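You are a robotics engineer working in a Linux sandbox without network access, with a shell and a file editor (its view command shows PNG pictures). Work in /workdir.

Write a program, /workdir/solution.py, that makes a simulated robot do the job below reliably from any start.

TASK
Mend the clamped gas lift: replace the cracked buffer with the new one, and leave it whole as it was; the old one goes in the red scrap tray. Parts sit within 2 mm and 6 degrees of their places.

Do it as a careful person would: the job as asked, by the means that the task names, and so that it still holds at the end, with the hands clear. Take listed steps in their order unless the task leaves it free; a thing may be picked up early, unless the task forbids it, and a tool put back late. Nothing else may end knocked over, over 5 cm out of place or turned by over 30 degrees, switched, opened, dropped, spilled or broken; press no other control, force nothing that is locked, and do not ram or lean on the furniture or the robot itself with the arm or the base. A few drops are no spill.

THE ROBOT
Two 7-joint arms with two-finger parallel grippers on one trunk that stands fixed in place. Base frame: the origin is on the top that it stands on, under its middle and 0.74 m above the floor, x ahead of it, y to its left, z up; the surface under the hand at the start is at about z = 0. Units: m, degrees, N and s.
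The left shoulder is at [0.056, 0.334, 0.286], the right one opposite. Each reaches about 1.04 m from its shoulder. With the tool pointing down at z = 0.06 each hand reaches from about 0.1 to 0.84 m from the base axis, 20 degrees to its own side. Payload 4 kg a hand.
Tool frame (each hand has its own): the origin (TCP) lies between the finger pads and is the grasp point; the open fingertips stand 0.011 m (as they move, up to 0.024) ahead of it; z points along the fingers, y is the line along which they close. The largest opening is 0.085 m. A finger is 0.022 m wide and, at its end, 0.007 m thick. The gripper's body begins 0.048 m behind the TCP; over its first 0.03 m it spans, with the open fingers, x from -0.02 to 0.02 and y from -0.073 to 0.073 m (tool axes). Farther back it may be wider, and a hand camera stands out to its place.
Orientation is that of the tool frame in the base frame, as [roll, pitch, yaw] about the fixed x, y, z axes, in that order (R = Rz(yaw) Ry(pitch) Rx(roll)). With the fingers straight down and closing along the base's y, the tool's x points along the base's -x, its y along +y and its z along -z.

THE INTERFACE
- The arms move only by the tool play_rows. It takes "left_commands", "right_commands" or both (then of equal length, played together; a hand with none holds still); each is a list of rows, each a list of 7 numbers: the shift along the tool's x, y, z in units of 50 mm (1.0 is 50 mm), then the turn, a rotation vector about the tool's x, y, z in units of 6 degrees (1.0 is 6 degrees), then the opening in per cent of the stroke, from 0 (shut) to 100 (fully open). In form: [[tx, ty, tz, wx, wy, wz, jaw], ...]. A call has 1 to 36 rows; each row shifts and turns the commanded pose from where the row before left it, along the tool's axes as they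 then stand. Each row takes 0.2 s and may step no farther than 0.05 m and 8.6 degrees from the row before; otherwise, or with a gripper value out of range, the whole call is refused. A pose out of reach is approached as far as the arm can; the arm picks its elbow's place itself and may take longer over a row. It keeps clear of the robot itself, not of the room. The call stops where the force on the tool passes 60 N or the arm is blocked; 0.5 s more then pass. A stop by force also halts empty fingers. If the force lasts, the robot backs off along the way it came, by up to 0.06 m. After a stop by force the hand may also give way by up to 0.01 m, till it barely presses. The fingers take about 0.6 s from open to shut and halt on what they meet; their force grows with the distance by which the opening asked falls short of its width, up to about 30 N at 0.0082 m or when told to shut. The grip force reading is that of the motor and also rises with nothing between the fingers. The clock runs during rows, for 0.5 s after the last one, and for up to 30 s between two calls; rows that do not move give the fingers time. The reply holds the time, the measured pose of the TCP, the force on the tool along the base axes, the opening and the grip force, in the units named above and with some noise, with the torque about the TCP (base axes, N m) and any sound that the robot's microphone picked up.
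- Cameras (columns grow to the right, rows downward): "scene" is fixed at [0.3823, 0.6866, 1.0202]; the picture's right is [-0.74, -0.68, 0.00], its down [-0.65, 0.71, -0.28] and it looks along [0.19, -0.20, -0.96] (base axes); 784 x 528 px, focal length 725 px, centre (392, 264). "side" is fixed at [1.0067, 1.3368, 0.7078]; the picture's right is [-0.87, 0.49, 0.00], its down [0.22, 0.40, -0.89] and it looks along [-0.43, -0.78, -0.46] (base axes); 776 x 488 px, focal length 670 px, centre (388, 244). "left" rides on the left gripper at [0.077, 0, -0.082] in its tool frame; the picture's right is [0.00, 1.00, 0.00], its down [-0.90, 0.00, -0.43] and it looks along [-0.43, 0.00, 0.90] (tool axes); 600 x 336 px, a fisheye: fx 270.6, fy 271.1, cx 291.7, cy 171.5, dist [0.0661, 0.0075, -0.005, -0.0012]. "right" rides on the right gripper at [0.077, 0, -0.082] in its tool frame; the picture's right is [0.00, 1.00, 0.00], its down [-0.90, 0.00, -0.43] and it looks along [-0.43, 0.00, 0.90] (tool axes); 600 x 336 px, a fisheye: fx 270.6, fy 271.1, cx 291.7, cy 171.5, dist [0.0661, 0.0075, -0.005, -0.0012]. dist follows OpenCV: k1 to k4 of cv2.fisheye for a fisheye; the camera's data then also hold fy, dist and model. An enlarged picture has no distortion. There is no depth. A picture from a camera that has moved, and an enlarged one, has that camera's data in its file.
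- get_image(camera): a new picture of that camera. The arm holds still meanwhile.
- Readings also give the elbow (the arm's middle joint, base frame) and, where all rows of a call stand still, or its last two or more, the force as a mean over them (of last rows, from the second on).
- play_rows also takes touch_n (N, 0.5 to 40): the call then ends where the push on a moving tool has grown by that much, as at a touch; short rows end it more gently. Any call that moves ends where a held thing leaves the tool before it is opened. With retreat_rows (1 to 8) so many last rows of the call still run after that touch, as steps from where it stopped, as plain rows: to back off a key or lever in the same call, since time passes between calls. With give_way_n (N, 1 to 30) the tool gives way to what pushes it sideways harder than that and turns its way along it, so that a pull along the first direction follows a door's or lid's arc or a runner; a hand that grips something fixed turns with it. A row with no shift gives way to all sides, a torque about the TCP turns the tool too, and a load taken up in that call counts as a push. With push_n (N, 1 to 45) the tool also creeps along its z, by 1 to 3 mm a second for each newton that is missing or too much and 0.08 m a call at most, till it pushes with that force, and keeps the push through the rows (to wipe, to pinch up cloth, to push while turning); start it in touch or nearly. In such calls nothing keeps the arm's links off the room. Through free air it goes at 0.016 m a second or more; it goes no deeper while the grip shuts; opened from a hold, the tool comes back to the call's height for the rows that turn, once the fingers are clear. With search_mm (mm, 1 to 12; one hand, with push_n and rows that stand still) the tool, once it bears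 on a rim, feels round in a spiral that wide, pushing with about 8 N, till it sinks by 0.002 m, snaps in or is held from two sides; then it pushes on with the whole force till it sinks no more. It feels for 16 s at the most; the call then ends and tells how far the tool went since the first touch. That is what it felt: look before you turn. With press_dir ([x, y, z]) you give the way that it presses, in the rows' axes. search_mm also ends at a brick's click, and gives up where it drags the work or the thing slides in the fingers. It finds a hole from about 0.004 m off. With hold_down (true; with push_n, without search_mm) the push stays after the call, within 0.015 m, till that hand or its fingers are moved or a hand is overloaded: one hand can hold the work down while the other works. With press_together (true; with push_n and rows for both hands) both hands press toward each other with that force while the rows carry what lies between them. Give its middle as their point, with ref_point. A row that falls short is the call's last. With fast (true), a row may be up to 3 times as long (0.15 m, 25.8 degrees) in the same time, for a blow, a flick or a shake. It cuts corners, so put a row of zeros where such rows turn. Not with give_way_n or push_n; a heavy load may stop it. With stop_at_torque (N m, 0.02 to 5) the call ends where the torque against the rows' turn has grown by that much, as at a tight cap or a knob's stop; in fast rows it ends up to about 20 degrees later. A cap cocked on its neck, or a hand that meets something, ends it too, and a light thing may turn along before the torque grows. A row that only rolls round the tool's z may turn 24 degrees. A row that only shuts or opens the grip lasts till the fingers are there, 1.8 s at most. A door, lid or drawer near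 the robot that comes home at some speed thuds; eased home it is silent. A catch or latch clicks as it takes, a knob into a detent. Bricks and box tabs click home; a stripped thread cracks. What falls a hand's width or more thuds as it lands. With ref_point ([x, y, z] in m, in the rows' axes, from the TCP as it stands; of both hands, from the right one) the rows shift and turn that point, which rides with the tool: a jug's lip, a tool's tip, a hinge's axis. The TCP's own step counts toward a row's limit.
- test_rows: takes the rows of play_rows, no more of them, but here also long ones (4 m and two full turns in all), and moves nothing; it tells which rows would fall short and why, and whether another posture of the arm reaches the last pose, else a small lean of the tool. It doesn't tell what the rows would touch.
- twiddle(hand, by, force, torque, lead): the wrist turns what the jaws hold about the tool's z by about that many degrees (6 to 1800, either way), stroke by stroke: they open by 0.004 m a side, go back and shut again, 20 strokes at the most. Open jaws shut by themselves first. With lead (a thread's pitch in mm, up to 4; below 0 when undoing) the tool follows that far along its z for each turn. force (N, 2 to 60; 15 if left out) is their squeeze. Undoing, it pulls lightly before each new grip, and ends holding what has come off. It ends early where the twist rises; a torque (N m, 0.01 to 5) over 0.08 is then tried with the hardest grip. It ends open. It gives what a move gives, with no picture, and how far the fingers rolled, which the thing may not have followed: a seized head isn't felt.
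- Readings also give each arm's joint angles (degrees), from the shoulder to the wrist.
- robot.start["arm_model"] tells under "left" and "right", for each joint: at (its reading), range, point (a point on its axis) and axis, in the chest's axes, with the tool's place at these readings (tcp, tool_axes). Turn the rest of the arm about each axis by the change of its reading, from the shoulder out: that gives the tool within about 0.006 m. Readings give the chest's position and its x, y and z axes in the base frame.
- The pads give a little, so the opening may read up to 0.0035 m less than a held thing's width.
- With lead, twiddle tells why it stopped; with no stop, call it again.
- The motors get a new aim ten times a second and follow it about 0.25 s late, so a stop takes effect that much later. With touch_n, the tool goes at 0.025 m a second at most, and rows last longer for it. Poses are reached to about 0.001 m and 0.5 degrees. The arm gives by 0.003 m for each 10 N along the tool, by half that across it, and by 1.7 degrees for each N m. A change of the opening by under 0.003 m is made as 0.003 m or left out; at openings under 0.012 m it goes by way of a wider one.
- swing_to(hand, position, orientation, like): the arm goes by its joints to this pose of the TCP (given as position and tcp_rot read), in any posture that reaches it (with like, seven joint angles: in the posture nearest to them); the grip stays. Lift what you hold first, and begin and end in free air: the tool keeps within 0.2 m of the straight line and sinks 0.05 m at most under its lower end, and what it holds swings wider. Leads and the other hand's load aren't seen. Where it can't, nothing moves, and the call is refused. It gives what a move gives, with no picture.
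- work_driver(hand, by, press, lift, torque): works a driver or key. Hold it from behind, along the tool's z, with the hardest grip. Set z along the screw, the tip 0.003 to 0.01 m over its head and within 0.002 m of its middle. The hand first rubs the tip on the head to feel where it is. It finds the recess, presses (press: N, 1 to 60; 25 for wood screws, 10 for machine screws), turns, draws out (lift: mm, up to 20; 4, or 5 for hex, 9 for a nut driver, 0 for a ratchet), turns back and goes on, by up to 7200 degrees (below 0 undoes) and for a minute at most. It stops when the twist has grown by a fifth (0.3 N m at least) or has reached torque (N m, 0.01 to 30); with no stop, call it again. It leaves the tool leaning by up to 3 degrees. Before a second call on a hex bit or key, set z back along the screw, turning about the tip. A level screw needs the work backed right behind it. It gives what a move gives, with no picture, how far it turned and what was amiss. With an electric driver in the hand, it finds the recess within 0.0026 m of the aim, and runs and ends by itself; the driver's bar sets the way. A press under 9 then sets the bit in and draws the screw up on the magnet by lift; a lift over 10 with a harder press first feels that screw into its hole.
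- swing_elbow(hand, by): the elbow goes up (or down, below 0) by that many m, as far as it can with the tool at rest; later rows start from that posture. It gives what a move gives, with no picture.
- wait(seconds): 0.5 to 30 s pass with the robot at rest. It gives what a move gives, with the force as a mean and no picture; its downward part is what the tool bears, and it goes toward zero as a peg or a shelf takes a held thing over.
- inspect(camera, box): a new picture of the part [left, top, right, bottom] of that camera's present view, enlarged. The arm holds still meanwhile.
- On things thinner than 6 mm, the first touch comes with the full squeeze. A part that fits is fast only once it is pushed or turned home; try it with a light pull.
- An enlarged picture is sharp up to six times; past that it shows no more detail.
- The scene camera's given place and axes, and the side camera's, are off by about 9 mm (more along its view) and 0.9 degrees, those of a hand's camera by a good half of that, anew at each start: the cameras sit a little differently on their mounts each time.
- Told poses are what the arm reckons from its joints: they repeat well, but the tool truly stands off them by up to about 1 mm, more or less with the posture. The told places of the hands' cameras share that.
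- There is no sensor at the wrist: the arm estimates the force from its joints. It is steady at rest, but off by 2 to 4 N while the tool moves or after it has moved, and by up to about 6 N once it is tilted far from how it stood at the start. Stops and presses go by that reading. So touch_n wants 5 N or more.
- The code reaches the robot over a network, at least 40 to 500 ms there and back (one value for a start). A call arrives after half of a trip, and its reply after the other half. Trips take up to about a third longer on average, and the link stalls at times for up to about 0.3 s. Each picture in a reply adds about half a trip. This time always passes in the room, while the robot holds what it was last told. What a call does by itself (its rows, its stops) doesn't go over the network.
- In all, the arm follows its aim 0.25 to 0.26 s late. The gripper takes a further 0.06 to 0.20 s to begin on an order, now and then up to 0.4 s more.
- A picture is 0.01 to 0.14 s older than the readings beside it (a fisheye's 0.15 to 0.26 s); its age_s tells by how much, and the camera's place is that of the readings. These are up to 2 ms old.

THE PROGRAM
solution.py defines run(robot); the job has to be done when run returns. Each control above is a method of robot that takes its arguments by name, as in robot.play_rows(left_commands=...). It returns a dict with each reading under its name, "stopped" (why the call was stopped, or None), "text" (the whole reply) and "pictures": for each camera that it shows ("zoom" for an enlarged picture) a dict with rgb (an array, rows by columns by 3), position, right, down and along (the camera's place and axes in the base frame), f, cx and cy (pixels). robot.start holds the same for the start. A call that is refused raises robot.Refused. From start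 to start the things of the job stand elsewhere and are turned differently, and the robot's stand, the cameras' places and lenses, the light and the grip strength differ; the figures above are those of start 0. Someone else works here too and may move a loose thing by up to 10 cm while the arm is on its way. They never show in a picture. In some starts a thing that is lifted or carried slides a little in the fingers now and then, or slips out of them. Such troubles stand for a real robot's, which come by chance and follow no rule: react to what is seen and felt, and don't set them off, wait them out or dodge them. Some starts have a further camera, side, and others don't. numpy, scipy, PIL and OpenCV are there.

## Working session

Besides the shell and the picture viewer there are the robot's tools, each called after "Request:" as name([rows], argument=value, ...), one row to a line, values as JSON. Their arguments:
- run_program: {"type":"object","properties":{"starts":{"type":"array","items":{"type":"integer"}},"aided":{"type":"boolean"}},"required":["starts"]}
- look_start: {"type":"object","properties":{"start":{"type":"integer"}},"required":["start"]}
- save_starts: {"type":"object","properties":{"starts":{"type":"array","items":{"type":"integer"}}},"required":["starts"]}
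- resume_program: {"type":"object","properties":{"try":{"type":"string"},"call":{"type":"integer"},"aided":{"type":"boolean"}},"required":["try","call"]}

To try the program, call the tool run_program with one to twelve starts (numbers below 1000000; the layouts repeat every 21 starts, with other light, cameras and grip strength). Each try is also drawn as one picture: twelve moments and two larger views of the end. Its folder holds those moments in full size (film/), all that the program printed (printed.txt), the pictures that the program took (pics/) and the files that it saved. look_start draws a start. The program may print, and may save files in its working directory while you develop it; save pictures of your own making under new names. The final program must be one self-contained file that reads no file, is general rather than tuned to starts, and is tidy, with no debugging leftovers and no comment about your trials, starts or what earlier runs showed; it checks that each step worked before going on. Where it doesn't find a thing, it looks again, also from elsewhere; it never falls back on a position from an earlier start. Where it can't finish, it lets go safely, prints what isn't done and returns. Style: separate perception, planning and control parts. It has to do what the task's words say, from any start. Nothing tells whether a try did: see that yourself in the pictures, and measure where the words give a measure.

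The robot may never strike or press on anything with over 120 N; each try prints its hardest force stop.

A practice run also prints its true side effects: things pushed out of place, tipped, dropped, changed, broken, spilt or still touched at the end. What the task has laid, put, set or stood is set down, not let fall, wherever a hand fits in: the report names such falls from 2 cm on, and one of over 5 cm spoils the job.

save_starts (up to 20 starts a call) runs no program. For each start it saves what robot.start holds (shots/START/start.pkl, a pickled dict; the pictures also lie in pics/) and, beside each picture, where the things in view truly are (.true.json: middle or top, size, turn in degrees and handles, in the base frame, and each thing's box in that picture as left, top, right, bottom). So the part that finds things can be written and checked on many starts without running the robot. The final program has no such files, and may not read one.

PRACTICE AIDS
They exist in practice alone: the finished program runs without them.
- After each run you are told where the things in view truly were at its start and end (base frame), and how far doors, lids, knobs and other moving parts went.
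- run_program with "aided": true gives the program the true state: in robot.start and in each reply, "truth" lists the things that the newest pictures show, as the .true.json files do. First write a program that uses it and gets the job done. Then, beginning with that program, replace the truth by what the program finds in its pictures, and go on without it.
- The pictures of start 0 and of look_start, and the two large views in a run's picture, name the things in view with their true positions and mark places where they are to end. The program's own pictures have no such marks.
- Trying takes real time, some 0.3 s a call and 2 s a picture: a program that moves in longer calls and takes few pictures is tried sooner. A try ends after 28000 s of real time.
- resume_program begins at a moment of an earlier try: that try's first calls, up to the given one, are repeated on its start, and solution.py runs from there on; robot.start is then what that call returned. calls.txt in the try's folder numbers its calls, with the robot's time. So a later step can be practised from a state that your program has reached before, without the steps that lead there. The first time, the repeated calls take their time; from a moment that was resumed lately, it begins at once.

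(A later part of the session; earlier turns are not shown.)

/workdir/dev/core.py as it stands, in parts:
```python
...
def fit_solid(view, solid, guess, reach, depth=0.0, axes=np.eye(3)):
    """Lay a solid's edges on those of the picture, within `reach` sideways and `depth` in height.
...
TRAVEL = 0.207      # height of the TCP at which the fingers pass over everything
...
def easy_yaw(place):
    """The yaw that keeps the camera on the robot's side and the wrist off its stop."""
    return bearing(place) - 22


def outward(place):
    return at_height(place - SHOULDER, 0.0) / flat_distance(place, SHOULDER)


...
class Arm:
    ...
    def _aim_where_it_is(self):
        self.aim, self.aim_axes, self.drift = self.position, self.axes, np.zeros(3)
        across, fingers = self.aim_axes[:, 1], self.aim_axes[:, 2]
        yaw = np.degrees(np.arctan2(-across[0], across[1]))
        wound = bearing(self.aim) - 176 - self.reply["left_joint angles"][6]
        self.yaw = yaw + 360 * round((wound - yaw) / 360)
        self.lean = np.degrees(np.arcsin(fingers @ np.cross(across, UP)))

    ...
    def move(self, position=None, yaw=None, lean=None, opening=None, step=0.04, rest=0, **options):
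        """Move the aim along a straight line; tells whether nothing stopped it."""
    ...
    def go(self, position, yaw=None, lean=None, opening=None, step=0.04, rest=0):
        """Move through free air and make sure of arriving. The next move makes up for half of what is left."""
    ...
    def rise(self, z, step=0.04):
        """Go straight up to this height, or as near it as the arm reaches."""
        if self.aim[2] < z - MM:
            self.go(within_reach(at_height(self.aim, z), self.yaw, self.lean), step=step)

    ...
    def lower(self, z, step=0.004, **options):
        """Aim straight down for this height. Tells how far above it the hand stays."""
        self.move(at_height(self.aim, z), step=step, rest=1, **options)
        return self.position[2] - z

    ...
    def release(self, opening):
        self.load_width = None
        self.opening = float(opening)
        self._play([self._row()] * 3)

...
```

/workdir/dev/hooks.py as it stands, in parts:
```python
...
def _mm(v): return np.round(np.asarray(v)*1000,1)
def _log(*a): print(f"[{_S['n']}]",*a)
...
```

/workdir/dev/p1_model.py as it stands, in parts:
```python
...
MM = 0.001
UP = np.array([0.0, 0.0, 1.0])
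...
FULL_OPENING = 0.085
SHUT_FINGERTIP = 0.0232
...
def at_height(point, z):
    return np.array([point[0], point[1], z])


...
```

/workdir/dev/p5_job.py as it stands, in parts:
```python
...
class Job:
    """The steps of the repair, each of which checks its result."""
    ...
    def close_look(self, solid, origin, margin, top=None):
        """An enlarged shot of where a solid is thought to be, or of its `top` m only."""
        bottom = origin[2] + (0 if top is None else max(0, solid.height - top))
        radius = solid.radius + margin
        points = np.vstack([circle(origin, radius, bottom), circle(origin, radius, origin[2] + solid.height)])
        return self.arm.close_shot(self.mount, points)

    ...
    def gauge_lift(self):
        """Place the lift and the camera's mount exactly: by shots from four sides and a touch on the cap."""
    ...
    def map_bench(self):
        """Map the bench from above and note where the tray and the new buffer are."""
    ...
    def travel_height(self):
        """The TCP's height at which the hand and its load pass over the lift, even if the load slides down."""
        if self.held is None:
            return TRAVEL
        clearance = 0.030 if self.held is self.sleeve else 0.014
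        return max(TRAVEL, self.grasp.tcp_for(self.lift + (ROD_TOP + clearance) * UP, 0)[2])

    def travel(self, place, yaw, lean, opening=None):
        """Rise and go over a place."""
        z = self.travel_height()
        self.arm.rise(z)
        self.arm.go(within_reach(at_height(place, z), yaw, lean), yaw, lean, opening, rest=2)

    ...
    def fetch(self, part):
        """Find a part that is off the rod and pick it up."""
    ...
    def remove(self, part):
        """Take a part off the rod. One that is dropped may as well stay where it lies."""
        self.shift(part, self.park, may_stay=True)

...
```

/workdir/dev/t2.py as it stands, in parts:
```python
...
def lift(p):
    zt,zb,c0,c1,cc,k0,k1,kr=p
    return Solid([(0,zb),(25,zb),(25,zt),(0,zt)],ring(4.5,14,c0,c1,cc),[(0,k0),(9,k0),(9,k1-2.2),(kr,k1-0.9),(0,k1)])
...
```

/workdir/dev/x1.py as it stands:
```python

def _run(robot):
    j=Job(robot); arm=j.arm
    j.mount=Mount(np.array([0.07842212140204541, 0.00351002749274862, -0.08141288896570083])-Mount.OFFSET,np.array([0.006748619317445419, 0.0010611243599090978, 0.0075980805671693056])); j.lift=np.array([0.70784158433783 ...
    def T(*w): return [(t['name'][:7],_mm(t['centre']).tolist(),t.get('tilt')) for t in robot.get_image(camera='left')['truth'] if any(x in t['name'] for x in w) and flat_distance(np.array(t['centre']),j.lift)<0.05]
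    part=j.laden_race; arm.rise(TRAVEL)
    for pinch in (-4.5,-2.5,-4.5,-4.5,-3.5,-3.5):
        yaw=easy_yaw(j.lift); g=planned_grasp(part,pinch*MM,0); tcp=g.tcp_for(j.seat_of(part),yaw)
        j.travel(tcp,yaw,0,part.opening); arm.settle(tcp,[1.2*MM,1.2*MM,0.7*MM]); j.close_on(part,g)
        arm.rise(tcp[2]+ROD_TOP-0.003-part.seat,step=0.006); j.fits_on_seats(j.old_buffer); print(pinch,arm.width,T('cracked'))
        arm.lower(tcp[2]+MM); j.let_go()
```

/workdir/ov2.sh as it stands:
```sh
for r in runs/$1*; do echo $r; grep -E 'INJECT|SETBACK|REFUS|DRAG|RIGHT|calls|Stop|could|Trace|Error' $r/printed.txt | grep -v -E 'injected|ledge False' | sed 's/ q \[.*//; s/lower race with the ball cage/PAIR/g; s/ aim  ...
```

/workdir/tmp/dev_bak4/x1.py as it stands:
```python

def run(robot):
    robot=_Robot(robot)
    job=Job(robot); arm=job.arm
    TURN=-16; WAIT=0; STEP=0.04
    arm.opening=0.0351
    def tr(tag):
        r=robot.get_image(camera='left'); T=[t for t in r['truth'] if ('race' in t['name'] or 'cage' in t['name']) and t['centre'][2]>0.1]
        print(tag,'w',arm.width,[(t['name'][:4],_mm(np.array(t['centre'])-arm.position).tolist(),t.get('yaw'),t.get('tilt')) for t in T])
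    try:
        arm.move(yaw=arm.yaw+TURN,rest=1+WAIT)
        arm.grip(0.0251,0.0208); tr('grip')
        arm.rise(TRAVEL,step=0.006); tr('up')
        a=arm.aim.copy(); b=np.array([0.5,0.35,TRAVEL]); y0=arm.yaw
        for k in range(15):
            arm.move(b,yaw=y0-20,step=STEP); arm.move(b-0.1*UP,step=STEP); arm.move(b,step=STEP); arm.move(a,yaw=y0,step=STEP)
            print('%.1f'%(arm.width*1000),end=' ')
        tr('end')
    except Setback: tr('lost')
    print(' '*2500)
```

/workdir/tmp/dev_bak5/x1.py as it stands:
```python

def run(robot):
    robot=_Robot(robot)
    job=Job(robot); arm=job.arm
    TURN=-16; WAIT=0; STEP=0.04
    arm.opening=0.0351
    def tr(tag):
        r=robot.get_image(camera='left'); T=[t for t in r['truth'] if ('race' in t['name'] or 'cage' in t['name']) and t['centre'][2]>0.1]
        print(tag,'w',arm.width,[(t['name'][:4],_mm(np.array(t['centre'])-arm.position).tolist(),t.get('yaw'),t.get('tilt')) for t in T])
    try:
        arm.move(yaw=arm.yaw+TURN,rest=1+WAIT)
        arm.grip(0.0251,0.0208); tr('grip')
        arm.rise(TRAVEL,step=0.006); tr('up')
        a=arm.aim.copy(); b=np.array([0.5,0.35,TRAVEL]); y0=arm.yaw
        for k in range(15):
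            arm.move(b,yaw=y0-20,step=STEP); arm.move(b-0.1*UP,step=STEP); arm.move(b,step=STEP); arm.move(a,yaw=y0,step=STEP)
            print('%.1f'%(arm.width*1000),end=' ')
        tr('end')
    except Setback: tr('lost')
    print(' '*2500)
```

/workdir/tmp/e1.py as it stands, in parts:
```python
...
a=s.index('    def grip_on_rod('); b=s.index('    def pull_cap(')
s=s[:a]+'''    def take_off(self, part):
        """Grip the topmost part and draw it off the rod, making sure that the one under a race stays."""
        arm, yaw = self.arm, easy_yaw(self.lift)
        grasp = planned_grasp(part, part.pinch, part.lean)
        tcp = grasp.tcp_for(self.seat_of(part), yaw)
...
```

```bash
cd /workdir; cat tmp/mk.py; cat build.sh; python3 tmp/mk.py 073_start168 <<'EOF'
arm.opening=0.0208; arm.load_width=0.0251
def TT(): 
    r=robot.inspect(camera='left',box=[222,130,362,270])
    return [(t['name'][:7],_mm(t['centre']).tolist(),t.get('tilt')) for t in r['truth'] if 'race' in t['name'] or 'cage' in t['name']]
print(_mm(arm.position),TT())
for i in range(8):
    arm.lower(arm.aim[2]-1.2*MM,step=0.002); print(_mm(arm.position),arm.reply['left_force'],TT())
EOF
sh build.sh dev/x1.py
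```

```text
import pickle,sys
L=pickle.load(open(f'/workdir/runs/{sys.argv[1]}/log.pkl','rb'))
open('/workdir/dev/x1.py','w').write(f'''
def _run(robot):
    j=Job(robot); arm=j.arm
    j.mount=Mount(np.array({L['mount'][0].tolist()})-Mount.OFFSET,np.array({L['mount'][1].tolist()})); j.lift=np.array({L['lift'].tolist()})
    def T(*w): return [(t['name'][:7],_mm(t['centre']).tolist(),t.get('tilt')) for t in robot.get_image(camera='left')['truth'] if any(x in t['name'] for x in w) and flat_distance(np.array(t['centre']),j.lift)<0.05]
'''+sys.stdin.read())
cd /workdir; cat dev/p1_model.py dev/p2_perception.py dev/p3_planning.py dev/p4_control.py dev/p5_job.py > dev/core.py
if [ "$1" = final ]; then cp dev/core.py solution.py; else cat dev/core.py dev/hooks.py $1 > solution.py; fi
python3 -c "import ast;ast.parse(open('solution.py').read())"; python3 -m pyflakes dev/core.py 2>/dev/null; wc -l dev/core.py
1634 dev/core.py
```

Request:
resume_program(try="073_start168", call=215, aided=true)

```text
start 168: the program crashed; ended at 327 s after 0 calls; force stops 0; side effects: gl race0 is still touched; picture: runs/074_start168/film.png
truly, at the start (base frame, m): new buffer middle [0.555, 0.419, 0.008], turned 96.0 degrees; outer sleeve middle [0.708, 0.508, 0.094], turned -135.0 degrees; copper washer middle [0.708, 0.508, 0.153], turned -135.0 degrees; retaining cap middle [0.708, 0.508, 0.163], turned -135.0 degrees; scrap tray top [0.606, 0.536, 0.004], turned -151.0 degrees
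truly, at the end (base frame, m): new buffer middle [0.708, 0.508, 0.123], turned 152.0 degrees; bearing race middle [0.708, 0.509, 0.163], turned -118.0 degrees; ball cage middle [0.704, 0.51, 0.167], turned -111.0 degrees; bearing race middle [0.62, 0.393, 0.016], turned -130.0 degrees; outer sleeve middle [0.424, 0.296, 0.058], turned -156.0 degrees; copper washer middle [0.609, 0.537, 0.02], turned 171.0 degrees; retaining cap middle [0.619, 0.393, 0.007], turned -130.0 degrees; cracked buffer middle [0.608, 0.537, 0.012], turned 170.0 degrees; scrap tray top [0.606, 0.536, 0.004], turned -151.0 degrees; red scrap tray middle [0.606, 0.536, 0.013], turned -151.0 degrees; leaflet middle [0.712, 0.251, 0.133], turned -137.0 degrees
Traceback (most recent call last):
  File "solution.py", line 1717, in <module>
    arm.opening=0.0208; arm.load_width=0.0251
    ^^^
NameError: name 'arm' is not defined. Did you mean: 'Arm'?
```

```bash
cd /workdir; python3 tmp/mk.py 073_start168 <<'EOF'
    arm.opening=0.0208; arm.load_width=0.0251
    def TT(): 
        r=robot.inspect(camera='left',box=[222,130,362,270])
        return [(t['name'][:7],_mm(t['centre']).tolist(),t.get('tilt')) for t in r['truth'] if 'race' in t['name'] or 'cage' in t['name']]
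    print(_mm(arm.position),TT())
    for i in range(9):
        arm.lower(arm.aim[2]-1.2*MM,step=0.002); print(_mm(arm.position),arm.reply['left_force'],TT())
EOF
sh build.sh dev/x1.py
```

```text
1634 dev/core.py
```

Request:
resume_program(try="073_start168", call=214, aided=true)

```text
start 168: the program ran to its end; ended at 337 s after 20 calls; force stops 0; side effects: gl race0 is still touched; picture: runs/075_start168/film.png
truly, at the start (base frame, m): new buffer middle [0.555, 0.419, 0.008], turned 96.0 degrees; outer sleeve middle [0.708, 0.508, 0.094], turned -135.0 degrees; copper washer middle [0.708, 0.508, 0.153], turned -135.0 degrees; retaining cap middle [0.708, 0.508, 0.163], turned -135.0 degrees; scrap tray top [0.606, 0.536, 0.004], turned -151.0 degrees
truly, at the end (base frame, m): new buffer middle [0.708, 0.508, 0.123], turned 152.0 degrees; bearing race middle [0.708, 0.508, 0.157], turned -118.0 degrees; ball cage middle [0.702, 0.51, 0.164], turned -111.0 degrees; bearing race middle [0.62, 0.393, 0.016], turned -130.0 degrees; outer sleeve middle [0.424, 0.296, 0.058], turned -156.0 degrees; copper washer middle [0.609, 0.537, 0.02], turned 171.0 degrees; retaining cap middle [0.619, 0.393, 0.007], turned -130.0 degrees; cracked buffer middle [0.608, 0.537, 0.012], turned 170.0 degrees; scrap tray top [0.606, 0.536, 0.004], turned -151.0 degrees; red scrap tray middle [0.606, 0.536, 0.013], turned -151.0 degrees; leaflet middle [0.712, 0.251, 0.133], turned -137.0 degrees
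```

```bash
cd /workdir; cut -c1-250 runs/075_start168/printed.txt | head -14; ls runs/075_start168/pics
```

```text
[709.1 508.3 187.6] [('bearing', [707.0, 509.0, 168.0], 3), ('ball ca', [704.0, 509.0, 172.0], 3), ('bearing', [620.0, 393.0, 16.0], 0)]
[709.1 508.3 187.1] [0.4, -0.5, -0.8] [('bearing', [708.0, 509.0, 167.0], 3), ('ball ca', [704.0, 510.0, 171.0], 3), ('bearing', [620.0, 393.0, 16.0], 0)]
[709.1 508.2 186. ] [0.9, -0.6, -0.6] [('bearing', [708.0, 509.0, 166.0], 3), ('ball ca', [704.0, 510.0, 170.0], 3), ('bearing', [620.0, 393.0, 16.0], 0)]
[709.1 508.3 184.9] [0.5, -0.2, -0.3] [('bearing', [708.0, 509.0, 165.0], 3), ('ball ca', [704.0, 510.0, 169.0], 3), ('bearing', [620.0, 393.0, 16.0], 0)]
[709.3 508.3 183.6] [0.7, -1.0, -0.8] [('bearing', [708.0, 509.0, 164.0], 3), ('ball ca', [704.0, 510.0, 168.0], 3), ('bearing', [620.0, 393.0, 16.0], 0)]
[709.3 508.3 182.5] [0.7, -0.4, -1.0] [('bearing', [708.0, 509.0, 163.0], 3), ('ball ca', [704.0, 510.0, 167.0], 3), ('bearing', [620.0, 393.0, 16.0], 0)]
[709.2 508.  181.6] [1.0, -0.3, -1.6] [('bearing', [708.0, 508.0, 162.0], 3), ('ball ca', [704.0, 509.0, 166.0], 3), ('bearing', [620.0, 393.0, 16.0], 0)]
[709.2 508.2 180.4] [1.2, -1.3, -1.2] [('bearing', [708.0, 508.0, 160.0], 3), ('ball ca', [704.0, 509.0, 165.0], 7), ('bearing', [620.0, 393.0, 16.0], 0)]
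[709.2 508.1 178.4] [1.1, -0.9, -0.5] [('bearing', [708.0, 508.0, 158.0], 3), ('ball ca', [703.0, 510.0, 164.0], 17), ('bearing', [620.0, 393.0, 16.0], 0)]
[709.2 508.1 177.3] [1.5, -1.1, -0.3] [('bearing', [708.0, 508.0, 157.0], 3), ('ball ca', [702.0, 510.0, 164.0], 22), ('bearing', [620.0, 393.0, 16.0], 0)]
calls 19 pics 0 cpu 1 real 30
                                                                                                                                                                                                                                                          
252_left.json
252_left.png
253_zoom.json
253_zoom.png
255_zoom.json
255_zoom.png
257_zoom.json
257_zoom.png
259_zoom.json
259_zoom.png
261_zoom.json
261_zoom.png
263_zoom.json
263_zoom.png
265_zoom.json
265_zoom.png
267_zoom.json
267_zoom.png
269_zoom.json
269_zoom.png
272_zoom.json
272_zoom.png
```

```bash
cd /workdir; python3 - <<'EOF'
import cv2,numpy as np,glob
fs=sorted(glob.glob('runs/075_start168/pics/*_zoom.png'))
ims=[cv2.resize(cv2.imread(f),(380,380)) for f in [fs[0],fs[4],fs[7],fs[-1]]]
cv2.imwrite('tmp/a.png',np.hstack(ims))
EOF
python3 tmp/mk.py 073_start168 <<'EOF'
    arm.opening=0.0208; arm.load_width=0.0251
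    def TT(): 
        r=robot.inspect(camera='left',box=[222,130,362,270])
        return [(t['name'][:7],_mm(t['centre']).tolist(),t.get('tilt')) for t in r['truth'] if ('race' in t['name'] or 'cage' in t['name']) and t['centre'][2]>0.1]
    print(_mm(arm.position),TT())
    for i in range(3):
        robot.wait(seconds=2); print(TT())
    for i in range(4):
        arm.lower(arm.aim[2]-4*MM,step=0.006); print(_mm(arm.position),arm.reply['left_force'],TT())
EOF
sh build.sh dev/x1.py
```

```text
1634 dev/core.py
```

View /workdir/tmp/a.png

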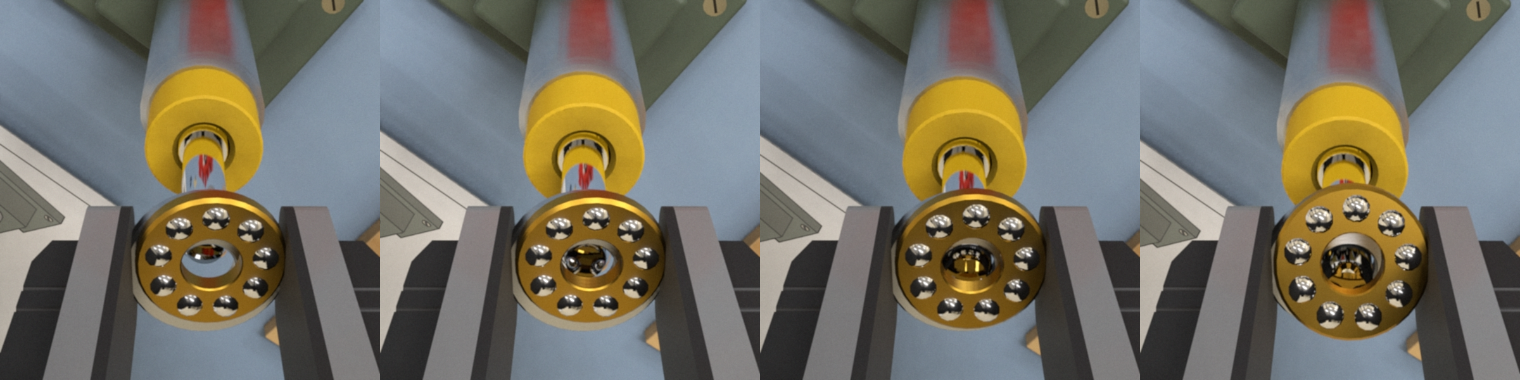

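Request:
resume_program(try="073_start168", call=211, aided=true)

```text
start 168: the program ran to its end; ended at 335 s after 16 calls; force stops 0; side effects: gl race0 is still touched; gl cage is still touched; picture: runs/076_start168/film.png
truly, at the start (base frame, m): new buffer middle [0.555, 0.419, 0.008], turned 96.0 degrees; outer sleeve middle [0.708, 0.508, 0.094], turned -135.0 degrees; copper washer middle [0.708, 0.508, 0.153], turned -135.0 degrees; retaining cap middle [0.708, 0.508, 0.163], turned -135.0 degrees; scrap tray top [0.606, 0.536, 0.004], turned -151.0 degrees
truly, at the end (base frame, m): new buffer middle [0.708, 0.508, 0.123], turned 152.0 degrees; bearing race middle [0.706, 0.508, 0.171], turned -119.0 degrees; ball cage middle [0.702, 0.51, 0.175], turned -111.0 degrees; bearing race middle [0.62, 0.393, 0.016], turned -130.0 degrees; outer sleeve middle [0.424, 0.296, 0.058], turned -156.0 degrees; copper washer middle [0.609, 0.537, 0.02], turned 171.0 degrees; retaining cap middle [0.619, 0.393, 0.007], turned -130.0 degrees; cracked buffer middle [0.608, 0.537, 0.012], turned 170.0 degrees; scrap tray top [0.606, 0.536, 0.004], turned -151.0 degrees; red scrap tray middle [0.606, 0.536, 0.013], turned -151.0 degrees; leaflet middle [0.712, 0.251, 0.133], turned -137.0 degrees
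```

```bash
cd /workdir; cut -c1-250 runs/076_start168/printed.txt | head -9
```

```text
[707.2 507.9 206.4] [('bearing', [706.0, 508.0, 187.0], 3), ('ball ca', [703.0, 509.0, 190.0], 3)]
[('bearing', [706.0, 508.0, 187.0], 3), ('ball ca', [702.0, 509.0, 190.0], 3)]
[('bearing', [706.0, 508.0, 187.0], 3), ('ball ca', [702.0, 509.0, 190.0], 3)]
[('bearing', [706.0, 508.0, 187.0], 3), ('ball ca', [702.0, 509.0, 190.0], 3)]
[707.4 508.1 202.2] [0.2, -0.4, -1.1] [('bearing', [706.0, 508.0, 182.0], 3), ('ball ca', [702.0, 509.0, 186.0], 3)]
[707.5 508.  199.1] [0.8, -0.1, -1.5] [('bearing', [706.0, 508.0, 179.0], 3), ('ball ca', [702.0, 509.0, 183.0], 3)]
[707.6 508.  194.6] [0.6, -1.4, -0.5] [('bearing', [706.0, 508.0, 175.0], 3), ('ball ca', [702.0, 510.0, 179.0], 3)]
[707.4 508.  190.5] [-0.3, -1.4, 0.3] [('bearing', [706.0, 508.0, 171.0], 3), ('ball ca', [702.0, 509.0, 175.0], 3)]
calls 15 pics 0 cpu 1 real 39
```

```bash
cd /workdir; cat tmp/slips.py; python3 tmp/slips.py 30 | cut -c1-200 | tail -50
```

```text
import glob,re,sys,os
import numpy as np
from collections import Counter
grips=Counter(); rows=[]
for d in sorted(glob.glob('runs/0*_start*')):
    n=int(os.path.basename(d)[:3])
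    if n<int(sys.argv[1]) or not os.path.exists(d+'/printed.txt'): continue
    T=open(d+'/printed.txt').read()
    if 'PLAN' in T: continue
    calls={}
    for l in open(d+'/calls.txt'):
        w=l.split()
        try: calls[int(w[0])]=float(w[1])
        except: pass
    held=None
    for l in T.splitlines():
        m=re.match(r'\[(\d+)\] grip (.*?) w ([\d.]+) .* z ([\d.]+) settle (.*)',l)
        if m: held=m.group(2)[-12:]; g=int(m.group(1)); gz=m.group(4); ph='off' if m.group(5).strip() else 'fetch'; grips[held,ph]+=1; gw=m.group(3)
        m=re.match(r'\[(\d+)\] SETBACK in \w+ : it left the fingers p (\[.*?\])',l)
        if m and held: c=int(m.group(1)); print(d[5:],'LOST',held,ph,'gripz',gz,'w',gw,'call +%d'%(c-g),m.group(2))
        m=re.match(r'\[(\d+)\]\s+grasp \[(.*?)\] -> \[(.*?)\] lean ([-\d.]+)->([-\d.]+) score ([\d.]+) w ([\d.]+)',l)
        if m:
            a,b=[np.array(m.group(i).split(),float) for i in (2,3)]
            if np.linalg.norm(a-b)>2.5 or abs(float(m.group(4))-float(m.group(5)))>5 or float(m.group(6))<0.36: print(d[5:],'   slid',held,ph,'call +%d'%(int(m.group(1))-g),(b-a).round(1),m.group(4),m.group(5),m.group(6),m.group(7))
print(grips)
061_start116    slid sleeve off call +5 [-1.6  0.  -0.3] 15.0 13.1 0.27 49.1
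061_start116    slid sleeve off call +6 [-1.9  0.   1.7] 15.0 12.7 0.27 49.1
061_start116    slid sleeve off call +7 [-20.4   0.   12. ] 15.0 0.5 0.33 49.1
061_start116    slid sleeve off call +8 [-23.2   0.   11.7] 15.0 -1.0 0.33 49.1
061_start118 LOST he ball cage off gripz 152.3 w 24.8 call +1 [707.  508.8 180.1]
061_start119 LOST he ball cage off gripz 153.9 w 24.8 call +2 [629.9 597.  207.6]
061_start122 LOST new buffer fetch gripz 28.7 w 17.9 call +3 [662.  542.  205.6]
062_start116    slid cap off call +9 [-3.7 -0.   5.1] 12.0 12.0 0.56 17.5
062_start124    slid upper race fetch call +4 [-2.1  0.   2.6] 0.0 0.0 0.41 24.4
062_start126    slid cap off call +9 [-3.3  0.   6.9] 12.0 15.4 0.57 17.7
062_start126    slid new buffer fetch call +14 [ 0.3  0.  -3. ] -0.4 -0.6 0.47 22.1
062_start127    slid cap off call +9 [-3.3 -0.   5. ] 12.0 11.7 0.56 17.5
062_start128    slid opper washer fetch call +4 [-0.2  0.  -2.9] 0.0 0.0 0.63 25.5
062_start129    slid cap off call +9 [-3.2  0.   5.3] 12.0 13.8 0.54 17.6
062_start132    slid cap off call +9 [-1.6 -0.   2. ] 12.0 11.6 0.56 17.7
065_start137    slid cap off call +9 [-1.6 -0.   2.2] 12.0 11.3 0.55 17.6
065_start147    slid cap off call +9 [-1.3 -0.   2.2] 12.0 11.2 0.57 17.6
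065_start149    slid cap off call +9 [-2.   0.   2.5] 12.0 11.3 0.56 17.6
065_start151    slid sleeve off call +4 [ 4.5  0.  15.5] 15.0 15.6 0.55 49.7
065_start155    slid cap off call +9 [-3.5  0.   5.7] 12.0 11.6 0.54 17.8
065_start155    slid sleeve fetch call +4 [1.6 0.  3.5] 15.0 15.0 0.48 48.5
065_start155 LOST opper washer fetch gripz 38.1 w 25.9 call +1 [516.1 477.9  58. ]
065_start156    slid cap off call +9 [-1.5  0.   2.1] 12.0 11.6 0.58 17.6
065_start157    slid cap off call +9 [-2.6  0.   5. ] 12.0 14.7 0.55 17.6
068_start147    slid None fetch call +-290 [ 3.2 -0.  -6. ] 0.0 0.9 0.49 17.6
069_start1    slid upper race fetch call +4 [-3.   0.   0.7] 0.0 0.0 0.52 23.1
069_start3    slid cap off call +9 [-3.6  0.   6.3] 12.0 15.4 0.58 17.7
069_start3 LOST opper washer fetch gripz 23.7 w 27.6 call +1 [509.2 563.   32. ]
069_start3 LOST opper washer fetch gripz 23.9 w 26.0 call +3 [491.4 344.5 206.5]
069_start4    slid cap off call +9 [-3.9 -0.   7.8] 12.0 16.2 0.57 17.7
069_start4    slid new buffer fetch call +4 [-4.1  0.   5. ] 0.0 -2.9 0.48 17.2
069_start5 LOST sleeve fetch gripz 106.8 w 49.6 call +2 [425.  296.  239.3]
069_start6    slid cap off call +9 [-5.1 -0.   6.7] 12.0 12.3 0.55 17.5
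069_start6    slid sleeve off call +4 [ 6.1 -0.  19.9] 15.0 15.5 0.61 49.0
069_start6 LOST he ball cage off gripz 152.6 w 24.7 call +1 [707.7 508.8 184.2]
069_start6 LOST new buffer fetch gripz 27.7 w 18.6 call +2 [644.5 653.4 206.5]
069_start7    slid cap off call +9 [-3.4  0.   5.4] 12.0 15.0 0.57 17.7
069_start7 LOST opper washer fetch gripz 23.9 w 27.9 call +1 [723.5 437.2  34.3]
069_start7 LOST opper washer fetch gripz 24.0 w 27.9 call +1 [723.5 439.4  33.9]
070_start151 LOST he ball cage off gripz 149.2 w 23.2 call +1 [672.5 472.7 170.1]
071_start10    slid cap off call +9 [-0.9 -0.   2.6] 12.0 11.2 0.56 17.6
071_start7    slid cap off call +9 [-1.4  0.   2.2] 12.0 11.6 0.58 17.7
071_start8 LOST opper washer fetch gripz 27.7 w 25.2 call +1 [627.3 557.9  28.9]
071_start8 LOST opper washer fetch gripz 26.8 w 26.0 call +1 [625.3 555.9  33.1]
071_start9    slid cap off call +9 [-3.7  0.   6.7] 12.0 15.3 0.58 17.7
073_start161    slid cap off call +9 [-3.5 -0.   6.7] 12.0 15.0 0.58 17.7
073_start162    slid cap off call +9 [-0.9  0.   2.7] 12.0 10.8 0.58 17.5
073_start164    slid cap fetch call +4 [-1.6  0.   2.5] 0.0 -2.6 0.53 17.6
073_start168    slid he ball cage fetch call +4 [0.  0.  3.1] 0.0 0.0 0.51 23.2
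Counter({('opper washer', 'fetch'): 194, ('upper race', 'off'): 114, ('cap', 'off'): 113, ('opper washer', 'off'): 112, ('sleeve', 'off'): 112, ('upper race', 'fetch'): 108, ('acked buffer', 'off'): 1
```

```bash
cd /workdir; python3 tmp/slips.py 30 | grep LOST | grep -v -E '^0(69|7[01])' | while read r rest; do echo "$r $rest" | cut -c1-95 | tr '\n' ' '; grep -E '^(Stopped|The buffer)' runs/$r/printed.txt | cut -c1-60; done; for r in 061_start122 069_start6 069_start5; do grep -E '^(Stopped|The buffer)' runs/$r/printed.txt | cut -c1-70; done; cat dev/x2.py dev/x3.py
```

```text
030_start1 LOST lower race off gripz 153.8 w 24.5 call +1 [708.6 508.1 183.1] The buffer is replaced, the lift is whole and the old buffer
030_start1 LOST ball cage fetch gripz 24.0 w 21.6 call +9 [707.4 508.  157.9] The buffer is replaced, the lift is whole and the old buffer
030_start4 LOST upper race fetch gripz 24.6 w 24.4 call +6 [671.1 473.2 197.7] The buffer is replaced, the lift is whole and the old buffer
030_start7 LOST ball cage fetch gripz 23.9 w 21.8 call +9 [706.2 509.3 162.5] The buffer is replaced, the lift is whole and the old buffer
030_start8 LOST lower race fetch gripz 24.3 w 24.8 call +9 [706.5 507.9 153.1] The buffer is replaced, the lift is whole and the old buffer
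030_start8 LOST ball cage fetch gripz 24.4 w 21.6 call +9 [706.7 507.5 162.5] The buffer is replaced, the lift is whole and the old buffer
031_start10 LOST opper washer fetch gripz 23.4 w 27.7 call +1 [570.  435.3  35.3] The buffer is replaced, the lift is whole and the old buffer
031_start10 LOST opper washer fetch gripz 23.3 w 27.4 call +8 [708.4 508.2 183.1] The buffer is replaced, the lift is whole and the old buffer
031_start11 LOST opper washer fetch gripz 24.0 w 27.6 call +1 [550.3 470.6  32.1] The buffer is replaced, the lift is whole and the old buffer
031_start11 LOST opper washer fetch gripz 24.0 w 27.6 call +1 [552.6 470.4  32.8] The buffer is replaced, the lift is whole and the old buffer
031_start11 LOST opper washer fetch gripz 24.2 w 27.2 call +1 [556.4 471.8  30.8] The buffer is replaced, the lift is whole and the old buffer
031_start12 LOST lower race fetch gripz 23.9 w 24.4 call +2 [659.5 631.2 138.4] The buffer is replaced, the lift is whole and the old buffer
031_start12 LOST opper washer fetch gripz 24.0 w 27.7 call +1 [575.7 464.8  33.4] The buffer is replaced, the lift is whole and the old buffer
031_start13 LOST ball cage fetch gripz 24.0 w 20.5 call +2 [586.9 464.6 181.9] The buffer is replaced, the lift is whole and the old buffer
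031_start16 LOST upper race off gripz 161.3 w 24.4 call +3 [671.7 472.7 207.3] Stopped: upper race: it left the fingers. Not done: take off
031_start16 LOST upper race off gripz 160.9 w 23.2 call +3 [671.5 472.4 207.4] Stopped: upper race: it left the fingers. Not done: take off
031_start16 LOST upper race off gripz 161.0 w 24.1 call +3 [671.6 473.3 207.5] Stopped: upper race: it left the fingers. Not done: take off
031_start16 LOST upper race off gripz 160.4 w 24.1 call +7 [435.2 266.7  59.2] Stopped: upper race: it left the fingers. Not done: take off
031_start17 LOST upper race fetch gripz 23.8 w 24.5 call +3 [669.  506.4 206.3] Stopped: the upper race wasn't found. Not done: fit the uppe
031_start18 LOST opper washer fetch gripz 23.8 w 27.6 call +1 [579.8 344.9  33.7] The buffer is replaced, the lift is whole and the old buffer
031_start18 LOST opper washer fetch gripz 23.8 w 27.6 call +1 [580.  348.6  33.1] The buffer is replaced, the lift is whole and the old buffer
031_start18 LOST opper washer fetch gripz 23.8 w 27.6 call +1 [581.5 351.1  33.7] The buffer is replaced, the lift is whole and the old buffer
031_start18 LOST opper washer fetch gripz 23.7 w 28.0 call +1 [582.5 354.6  35. ] The buffer is replaced, the lift is whole and the old buffer
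031_start18 LOST opper washer fetch gripz 23.9 w 27.6 call +1 [583.3 357.7  30. ] The buffer is replaced, the lift is whole and the old buffer
031_start19 LOST opper washer fetch gripz 23.8 w 26.0 call +3 [665.3 481.5 207.6] Stopped: copper washer: it left the fingers. Not done: fit t
031_start19 LOST opper washer fetch gripz 23.9 w 28.0 call +1 [608.1 546.7  33.6] Stopped: copper washer: it left the fingers. Not done: fit t
031_start19 LOST opper washer fetch gripz 24.0 w 27.6 call +1 [614.9 549.4  27.8] Stopped: copper washer: it left the fingers. Not done: fit t
031_start6 LOST opper washer fetch gripz 23.6 w 27.7 call +1 [568.  537.   33.7] The buffer is replaced, the lift is whole and the old buffer
048_start15 LOST upper race fetch gripz 24.7 w 23.3 call +3 [626.1 483.2 205.5] Stopped: upper race: the fingers don't get down round the up
049_start15 LOST he ball cage fetch gripz 139.2 w 24.8 call +3 [613.5 436.6 206.7] Stopped: the lower race wasn't found. Not done: fit the lowe
049_start17 LOST he ball cage fetch gripz 138.3 w 24.5 call +1 [425.8 295.5 158.3] The buffer is replaced, the lift is whole and the old buffer
060_start111 LOST he ball cage off gripz 152.2 w 25.0 call +1 [707.9 508.5 191.1] The buffer is replaced, the lift is whole and the old buffer
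061_start118 LOST he ball cage off gripz 152.3 w 24.8 call +1 [707.  508.8 180.1] The buffer is replaced, the lift is whole and the old buffer
061_start119 LOST he ball cage off gripz 153.9 w 24.8 call +2 [629.9 597.  207.6] Stopped: the ball cage without its race wasn't found. Not do
061_start122 LOST new buffer fetch gripz 28.7 w 17.9 call +3 [662.  542.  205.6] The buffer is replaced, the lift is whole and the old buffer
065_start155 LOST opper washer fetch gripz 38.1 w 25.9 call +1 [516.1 477.9  58. ] The buffer is replaced, the lift is whole and the old buffer
The buffer is replaced, the lift is whole and the old buffer is in the
Stopped: the hand can't get at the upper race. Not done: fit the upper
Stopped: the sleeve wasn't found. Not done: fit the sleeve; fit the co

# ---- injected drops (development only)
import zlib as _z
_travel=Job.travel
_D={'plan':None,'count':{}}
def _inj(j,place,yaw,lean,opening=None):
    if _D['plan'] is None:
        _D['rng']=rng=np.random.default_rng(_z.crc32(j.robot.start['pictures']['left']['rgb'].tobytes()))
        _D['plan']={'lower race with the ball cage':rng.integers(2),'copper washer':rng.integers(4),'upper race':rng.integers(3)}
        _log('PLAN',_D['plan'])
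    arm=j.arm
    if j.held is not None and flat_distance(place,arm.aim)>0.06:
        n=j.held.name; k=_D['count'].get(n,0); _D['count'][n]=k+1
        if _D['plan'].get(n)==k:
            z=j.travel_height(); arm.rise(z)
            f=_D['rng'].uniform(0.2,0.85); a=arm.aim.copy(); b=within_reach(at_height(place,z),yaw,lean)
            keep=arm.opening; arm.load_width=None
            arm.move(a+(b-a)*max(f-0.2,0.01))
            arm.move(a+(b-a)*f,opening=j.held.width+0.008,step=0.012)
            arm.move(opening=keep,rest=3)
            r=j.robot.get_image(camera='scene')
            _log('INJECT',n,_mm(arm.position),[(t['name'][:9],_mm(t['centre']).astype(int).tolist(),t.get('tilt')) for t in r.get('truth',[]) if any(w in t['name'] for w in (('race','cage') if 'race' in n else ('washer',)))])
            raise Dropped('injected')
    return _travel(j,place,yaw,lean,opening)
Job.travel=_inj

# ---- injected drops near the lift (development only)
import zlib as _z
_park=Job.park
_D={'rng':None,'done':set()}
def _inj(j):
    if _D['rng'] is None: _D['rng']=np.random.default_rng(_z.crc32(j.robot.start['pictures']['left']['rgb'].tobytes()))
    arm,rng,n=j.arm,_D['rng'],j.held.name
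    if n in('copper washer','upper race') and n not in _D['done']:
        _D['done'].add(n)
        a=np.radians(bearing(j.lift)+180+rng.uniform(-100,100)); r=rng.uniform(0.042,0.062)
        arm.rise(j.travel_height())
        arm.go(at_height(j.lift+r*np.array([np.cos(a),np.sin(a),0]),arm.aim[2]))
        keep=arm.opening; arm.load_width=None
        arm.move(opening=j.held.width+0.008,rest=3); arm.move(opening=keep,rest=3)
        t=j.robot.get_image(camera='left').get('truth',[])
        _log('INJECT',n,_mm(arm.position-j.lift),[(x['name'][:9],_mm(x['centre']-j.lift).astype(int).tolist(),x.get('tilt')) for x in t if ('race' if 'race' in n else 'washer') in x['name'] and x['centre'][2]<0.12])
        raise Dropped('injected')
    return _park(j)
Job.park=_inj
```

```bash
cd /workdir; cat > dev/x4.py <<'EOF'

# ---- repeated drops of one sturdy part (development only)
import zlib as _z
def _run(robot):
    rng=np.random.default_rng(_z.crc32(robot.start['pictures']['left']['rgb'].tobytes()))
    j=Job(robot); arm=j.arm
    j.gauge_lift(); j.map_bench(); j.remove(j.cap)
    def drop(part,key):
        j.fetch(part)
        z=j.travel_height(); f=rng.uniform(-0.5,0.8); keep=arm.opening
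        if f<0:
            arm.rise(arm.aim[2]+(z-arm.aim[2])*(1+2*f)*0.8+0.002); arm.load_width=None
            arm.move(arm.aim+0.03*UP,opening=part.width+0.008,step=0.012)
        else:
            arm.rise(z); a=arm.aim.copy(); b=at_height(j.lift,z); arm.load_width=None
            arm.move(a+(b-a)*max(f-0.2,0.01)); arm.move(a+(b-a)*f,opening=part.width+0.008,step=0.012)
        arm.move(rest=5); j.held=j.grasp=None; part.place=at_height(arm.position,j.lift[2]); arm.rise(TRAVEL)
        t=[t for c in('scene','left') for t in robot.get_image(camera=c).get('truth',[]) if key in t['name']]
        _log('INJECT',key,'f %.2f'%f,_mm(arm.position),t and (_mm(t[0]['centre']).tolist(),t[0].get('tilt')))
        return bool(t) and t[0]['centre'][2]>0 and min(t[0]['tilt'],180-t[0]['tilt'] if 'buf' in key else 999)<5
    for part,key in ((j.new_buffer,'new buffer'),(j.cap,'cap')):
        try:
            for i in range(4):
                if not drop(part,key): break
        except Failure as e:
            _log('Stop',e); j.held=j.grasp=None; arm.release(0.04); arm.rise(TRAVEL)
EOF
sh build.sh dev/x4.py
```

```text
1634 dev/core.py
```

Request:
run_program(starts=[1,3,5,7,9,11], aided=true)

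```text
start 1: the program ran to its end; ended at 177 s after 115 calls; force stops 0; side effects: gl clip on the floor; picture: runs/077_start1/film.png
truly, at the start (base frame, m): new buffer middle [0.617, 0.452, 0.008], turned -166.0 degrees; outer sleeve middle [0.708, 0.508, 0.094], turned -135.0 degrees; copper washer middle [0.708, 0.508, 0.153], turned -135.0 degrees; retaining cap middle [0.708, 0.508, 0.163], turned -135.0 degrees; scrap tray top [0.47, 0.406, 0.004], turned 114.0 degrees; red scrap tray middle [0.47, 0.406, 0.013], turned 114.0 degrees
truly, at the end (base frame, m): new buffer middle [0.575, 0.46, 0.011], turned 24.0 degrees; outer sleeve middle [0.708, 0.508, 0.094], turned -135.0 degrees; copper washer middle [0.708, 0.508, 0.153], turned -135.0 degrees; retaining cap middle [0.337, 0.619, -0.731], turned -176.0 degrees; scrap tray top [0.47, 0.406, 0.004], turned 114.0 degrees; leaflet middle [0.684, 0.235, 0.133], turned -130.0 degrees; red scrap tray middle [0.47, 0.406, 0.013], turned 114.0 degrees

start 3: the program ran to its end; ended at 154 s after 87 calls; force stops 0; side effects: none; picture: runs/077_start3/film.png
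truly, at the start (base frame, m): new buffer middle [0.567, 0.5, 0.008], turned 52.0 degrees; outer sleeve middle [0.708, 0.508, 0.094], turned -135.0 degrees; copper washer middle [0.708, 0.508, 0.153], turned -135.0 degrees; retaining cap middle [0.708, 0.508, 0.163], turned -135.0 degrees; scrap tray top [0.475, 0.346, 0.004], turned -135.0 degrees; red scrap tray middle [0.475, 0.346, 0.013], turned -135.0 degrees; leaflet middle [0.715, 0.305, 0.133], turned -137.0 degrees
truly, at the end (base frame, m): new buffer middle [0.596, 0.583, 0.008], turned 60.0 degrees; outer sleeve middle [0.708, 0.508, 0.094], turned -135.0 degrees; copper washer middle [0.708, 0.508, 0.153], turned -135.0 degrees; retaining cap middle [0.593, 0.419, 0.009], turned -101.0 degrees; scrap tray top [0.475, 0.346, 0.004], turned -135.0 degrees; leaflet middle [0.715, 0.305, 0.133], turned -137.0 degrees; red scrap tray middle [0.475, 0.346, 0.013], turned -135.0 degrees

start 5: the program ran to its end; ended at 181 s after 106 calls; force stops 0; side effects: none; picture: runs/077_start5/film.png
truly, at the start (base frame, m): new buffer middle [0.48, 0.482, 0.008], turned 168.0 degrees; outer sleeve middle [0.708, 0.508, 0.094], turned -135.0 degrees; copper washer middle [0.708, 0.508, 0.153], turned -135.0 degrees; retaining cap middle [0.708, 0.508, 0.163], turned -135.0 degrees; scrap tray top [0.582, 0.401, 0.004], turned -130.0 degrees; red scrap tray middle [0.582, 0.401, 0.013], turned -130.0 degrees
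truly, at the end (base frame, m): new buffer middle [0.514, 0.269, 0.011], turned 155.0 degrees; outer sleeve middle [0.708, 0.508, 0.094], turned -135.0 degrees; copper washer middle [0.708, 0.508, 0.153], turned -135.0 degrees; retaining cap middle [0.683, 0.445, 0.007], turned -92.0 degrees; scrap tray top [0.582, 0.401, 0.004], turned -130.0 degrees; leaflet middle [0.686, 0.275, 0.133], turned -135.0 degrees; red scrap tray middle [0.582, 0.401, 0.013], turned -130.0 degrees

start 7: the program ran to its end; ended at 151 s after 110 calls; force stops 0; side effects: gl stop on the floor; picture: runs/077_start7/film.png
truly, at the start (base frame, m): new buffer middle [0.55, 0.52, 0.008], turned -170.0 degrees; outer sleeve middle [0.708, 0.508, 0.094], turned -135.0 degrees; copper washer middle [0.708, 0.508, 0.153], turned -135.0 degrees; retaining cap middle [0.708, 0.508, 0.163], turned -135.0 degrees; scrap tray top [0.475, 0.346, 0.004], turned -135.0 degrees; red scrap tray middle [0.475, 0.346, 0.013], turned -135.0 degrees
truly, at the end (base frame, m): new buffer middle [-2.169, 0.641, -0.729], turned -98.0 degrees; outer sleeve middle [0.708, 0.508, 0.094], turned -135.0 degrees; copper washer middle [0.708, 0.508, 0.153], turned -135.0 degrees; retaining cap middle [0.623, 0.362, 0.009], turned 175.0 degrees; scrap tray top [0.475, 0.346, 0.004], turned -135.0 degrees; leaflet middle [0.701, 0.256, 0.133], turned -135.0 degrees; red scrap tray middle [0.475, 0.346, 0.013], turned -135.0 degrees

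start 9: the program ran to its end; ended at 154 s after 95 calls; force stops 0; side effects: gl stop on the floor; picture: runs/077_start9/film.png
truly, at the start (base frame, m): new buffer middle [0.656, 0.594, 0.008], turned 96.0 degrees; outer sleeve middle [0.708, 0.508, 0.094], turned -135.0 degrees; copper washer middle [0.708, 0.508, 0.153], turned -135.0 degrees; retaining cap middle [0.708, 0.508, 0.163], turned -135.0 degrees; scrap tray top [0.475, 0.346, 0.004], turned -135.0 degrees; red scrap tray middle [0.475, 0.346, 0.013], turned -135.0 degrees
truly, at the end (base frame, m): new buffer middle [0.354, 1.041, -0.729], turned -17.0 degrees; outer sleeve middle [0.708, 0.508, 0.094], turned -135.0 degrees; copper washer middle [0.708, 0.508, 0.153], turned -135.0 degrees; retaining cap middle [0.602, 0.399, 0.009], turned -173.0 degrees; scrap tray top [0.475, 0.346, 0.004], turned -135.0 degrees; leaflet middle [0.741, 0.304, 0.133], turned -138.0 degrees; red scrap tray middle [0.475, 0.346, 0.013], turned -135.0 degrees

start 11: the program ran to its end; ended at 121 s after 71 calls; force stops 0; side effects: none; picture: runs/077_start11/film.png
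truly, at the start (base frame, m): new buffer middle [0.564, 0.376, 0.008], turned -147.0 degrees; outer sleeve middle [0.708, 0.508, 0.094], turned -135.0 degrees; copper washer middle [0.708, 0.508, 0.153], turned -135.0 degrees; retaining cap middle [0.708, 0.508, 0.163], turned -135.0 degrees; scrap tray top [0.61, 0.57, 0.004], turned -170.0 degrees; red scrap tray middle [0.61, 0.57, 0.013], turned -170.0 degrees
truly, at the end (base frame, m): new buffer middle [0.645, 0.524, 0.012], turned 175.0 degrees; outer sleeve middle [0.708, 0.508, 0.094], turned -135.0 degrees; copper washer middle [0.708, 0.508, 0.153], turned -135.0 degrees; retaining cap middle [0.557, 0.471, 0.007], turned -178.0 degrees; scrap tray top [0.61, 0.57, 0.004], turned -170.0 degrees; leaflet middle [0.725, 0.28, 0.133], turned -131.0 degrees; red scrap tray middle [0.61, 0.57, 0.013], turned -170.0 degrees
```

```bash
cd /workdir; sh ov2.sh 077 150 20
```

```text
runs/077_start1
[63] INJECT new buffer f -0.23 [617.3 451.5 207.1] ([617.0, 452.0, 8.0], 0)
[79] INJECT new buffer f 0.34 [647.9 471.3 206.6] ([575.0, 460.0, 11.0], 90)
[95] INJECT cap f 0.59 [651.  520.6 206.5] ([626.0, 531.0, 7.0], 0)
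[115] INJECT cap f 0.59 [674.8 517.8 207.2] ([337.0, 619.0, -731.0], 86)
calls 115 pics 28 cpu 9 real 179
runs/077_start11
[63] INJECT new buffer f 0.61 [652.7 456.4 207.4] ([645.0, 524.0, 12.0], 85)
[69] confirm : the cap isn't where it was p [591.2 429.   67.6] w 0.0276
[69] Stop the cap isn't where it was
calls 71 pics 19 cpu 8 real 127
runs/077_start3
[53] confirm : the new buffer isn't where it was p [566.  499.9  67.7] w 0.034
[53] Stop the new buffer isn't where it was
[71] INJECT cap f -0.08 [589.7 428.  207.5] ([580.0, 424.0, 7.0], 0)
[87] INJECT cap f -0.41 [580.3 424.3 207.6] ([593.0, 419.0, 9.0], 86)
calls 87 pics 22 cpu 8 real 151
runs/077_start5
[41] move : it left the fingers p [568.2 532.8 100.7] w 0.0
[66] INJECT new buffer f 0.12 [506.9 484.7 207.1] ([417.0, 338.0, 8.0], 0)
[86] INJECT new buffer f 0.01 [419.7 339.  207.3] ([420.0, 340.0, 8.0], 0)
[102] INJECT new buffer f 0.25 [492.7 382.9 206.6] ([514.0, 269.0, 11.0], 90)
[105] Stop the hand can't get at the cap
calls 106 pics 31 cpu 9 real 183
runs/077_start7
[63] INJECT new buffer f 0.71 [661.9 511.4 206.1] ([521.0, 581.0, 8.0], 0)
[94] INJECT new buffer f -0.25 [520.2 582.1 206.5] ([-2169.0, 640.0, -728.0], 90)
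[110] INJECT cap f 0.10 [617.6 415.5 207.5] ([623.0, 362.0, 9.0], 86)
calls 110 pics 34 cpu 11 real 168
runs/077_start9
[63] INJECT new buffer f -0.43 [655.1 595.  207.7] ([655.0, 594.0, 8.0], 0)
[79] INJECT new buffer f 0.29 [670.8 569.3 207.1] ([355.0, 1041.0, -729.0], 90)
[95] INJECT cap f -0.36 [604.5 410.9 207.6] ([602.0, 399.0, 9.0], 88)
calls 95 pics 22 cpu 8 real 162
```

```bash
cd /workdir; cat > tmp/lying_body.txt <<'EOF'
    arm.opening=arm.width
    KEY=KEYNAME; part=j.cap if KEY=='cap' else j.new_buffer; solid=part.solid
    def TR(): return [t for c in ('left','scene') for t in robot.get_image(camera=c)['truth'] if KEY in t['name']][0]
    t=TR(); print(t); place=at_height(t['centre'],j.lift[2])
    j.travel(place+0.015*outward(place),easy_yaw(place),0,FULL_OPENING)
    view=j.mount.view(j.close_look(solid,place,0.015))
    def fit(h,mid,reach):
        axes=Rotation.from_euler('yz',[90,h],degrees=True).as_matrix(); half=axes@UP*solid.height/2
        o,s=fit_solid(view,solid,mid-half,reach,0,axes); return s,h,o+half
    t0=_time.time(); F=[fit(h,place+solid.radius*UP+[0.003,0.002,0],0.009) for h in range(0,360,15)]
    print([(f[1],round(f[0],2)) for f in F],_time.time()-t0, 'upright',fit_solid(view,solid,place,0.009)[1])
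    s,h,mid=max(F,key=lambda f:f[0]); print(s,h,_mm(mid))
    a=np.array([np.cos(np.radians(h)),np.sin(np.radians(h)),0])
    top=mid+solid.radius*UP+a*0.004+SHUT_FINGERTIP*UP
    yaw=easy_yaw(place)-(easy_yaw(place)-h)%180
    j.travel(top,yaw,0,0); arm.go(top+0.01*UP); print(arm.lower(top[2]-3*MM,step=0.003),arm.push)
    for i in range(4):
        arm.move(arm.aim-a*0.009,step=0.003,push_n=6); arm._aim_where_it_is(); t=TR(); print(_mm(arm.position),arm.reply['left_force'],t['centre'],t['tilt'])
    arm.rise(TRAVEL); t=TR(); print(t['centre'],t['tilt'])
EOF
sed "s/KEYNAME/'new buffer'/" tmp/lying_body.txt | python3 tmp/mk.py 077_start1; sh build.sh dev/x1.py
```

```text
1634 dev/core.py
```

Request:
resume_program(try="077_start1", call=115, aided=true)

```text
start 1: the program ran to its end; ended at 197 s after 22 calls; force stops 0; side effects: gl clip on the floor; picture: runs/078_start1/film.png
truly, at the start (base frame, m): new buffer middle [0.617, 0.452, 0.008], turned -166.0 degrees; outer sleeve middle [0.708, 0.508, 0.094], turned -135.0 degrees; copper washer middle [0.708, 0.508, 0.153], turned -135.0 degrees; retaining cap middle [0.708, 0.508, 0.163], turned -135.0 degrees; scrap tray top [0.47, 0.406, 0.004], turned 114.0 degrees; red scrap tray middle [0.47, 0.406, 0.013], turned 114.0 degrees
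truly, at the end (base frame, m): new buffer middle [0.566, 0.477, 0.008], turned 7.0 degrees; outer sleeve middle [0.708, 0.508, 0.094], turned -135.0 degrees; copper washer middle [0.708, 0.508, 0.153], turned -135.0 degrees; retaining cap middle [0.337, 0.619, -0.731], turned -176.0 degrees; scrap tray top [0.47, 0.406, 0.004], turned 114.0 degrees; red scrap tray middle [0.47, 0.406, 0.013], turned 114.0 degrees; leaflet middle [0.684, 0.235, 0.133], turned -130.0 degrees
```

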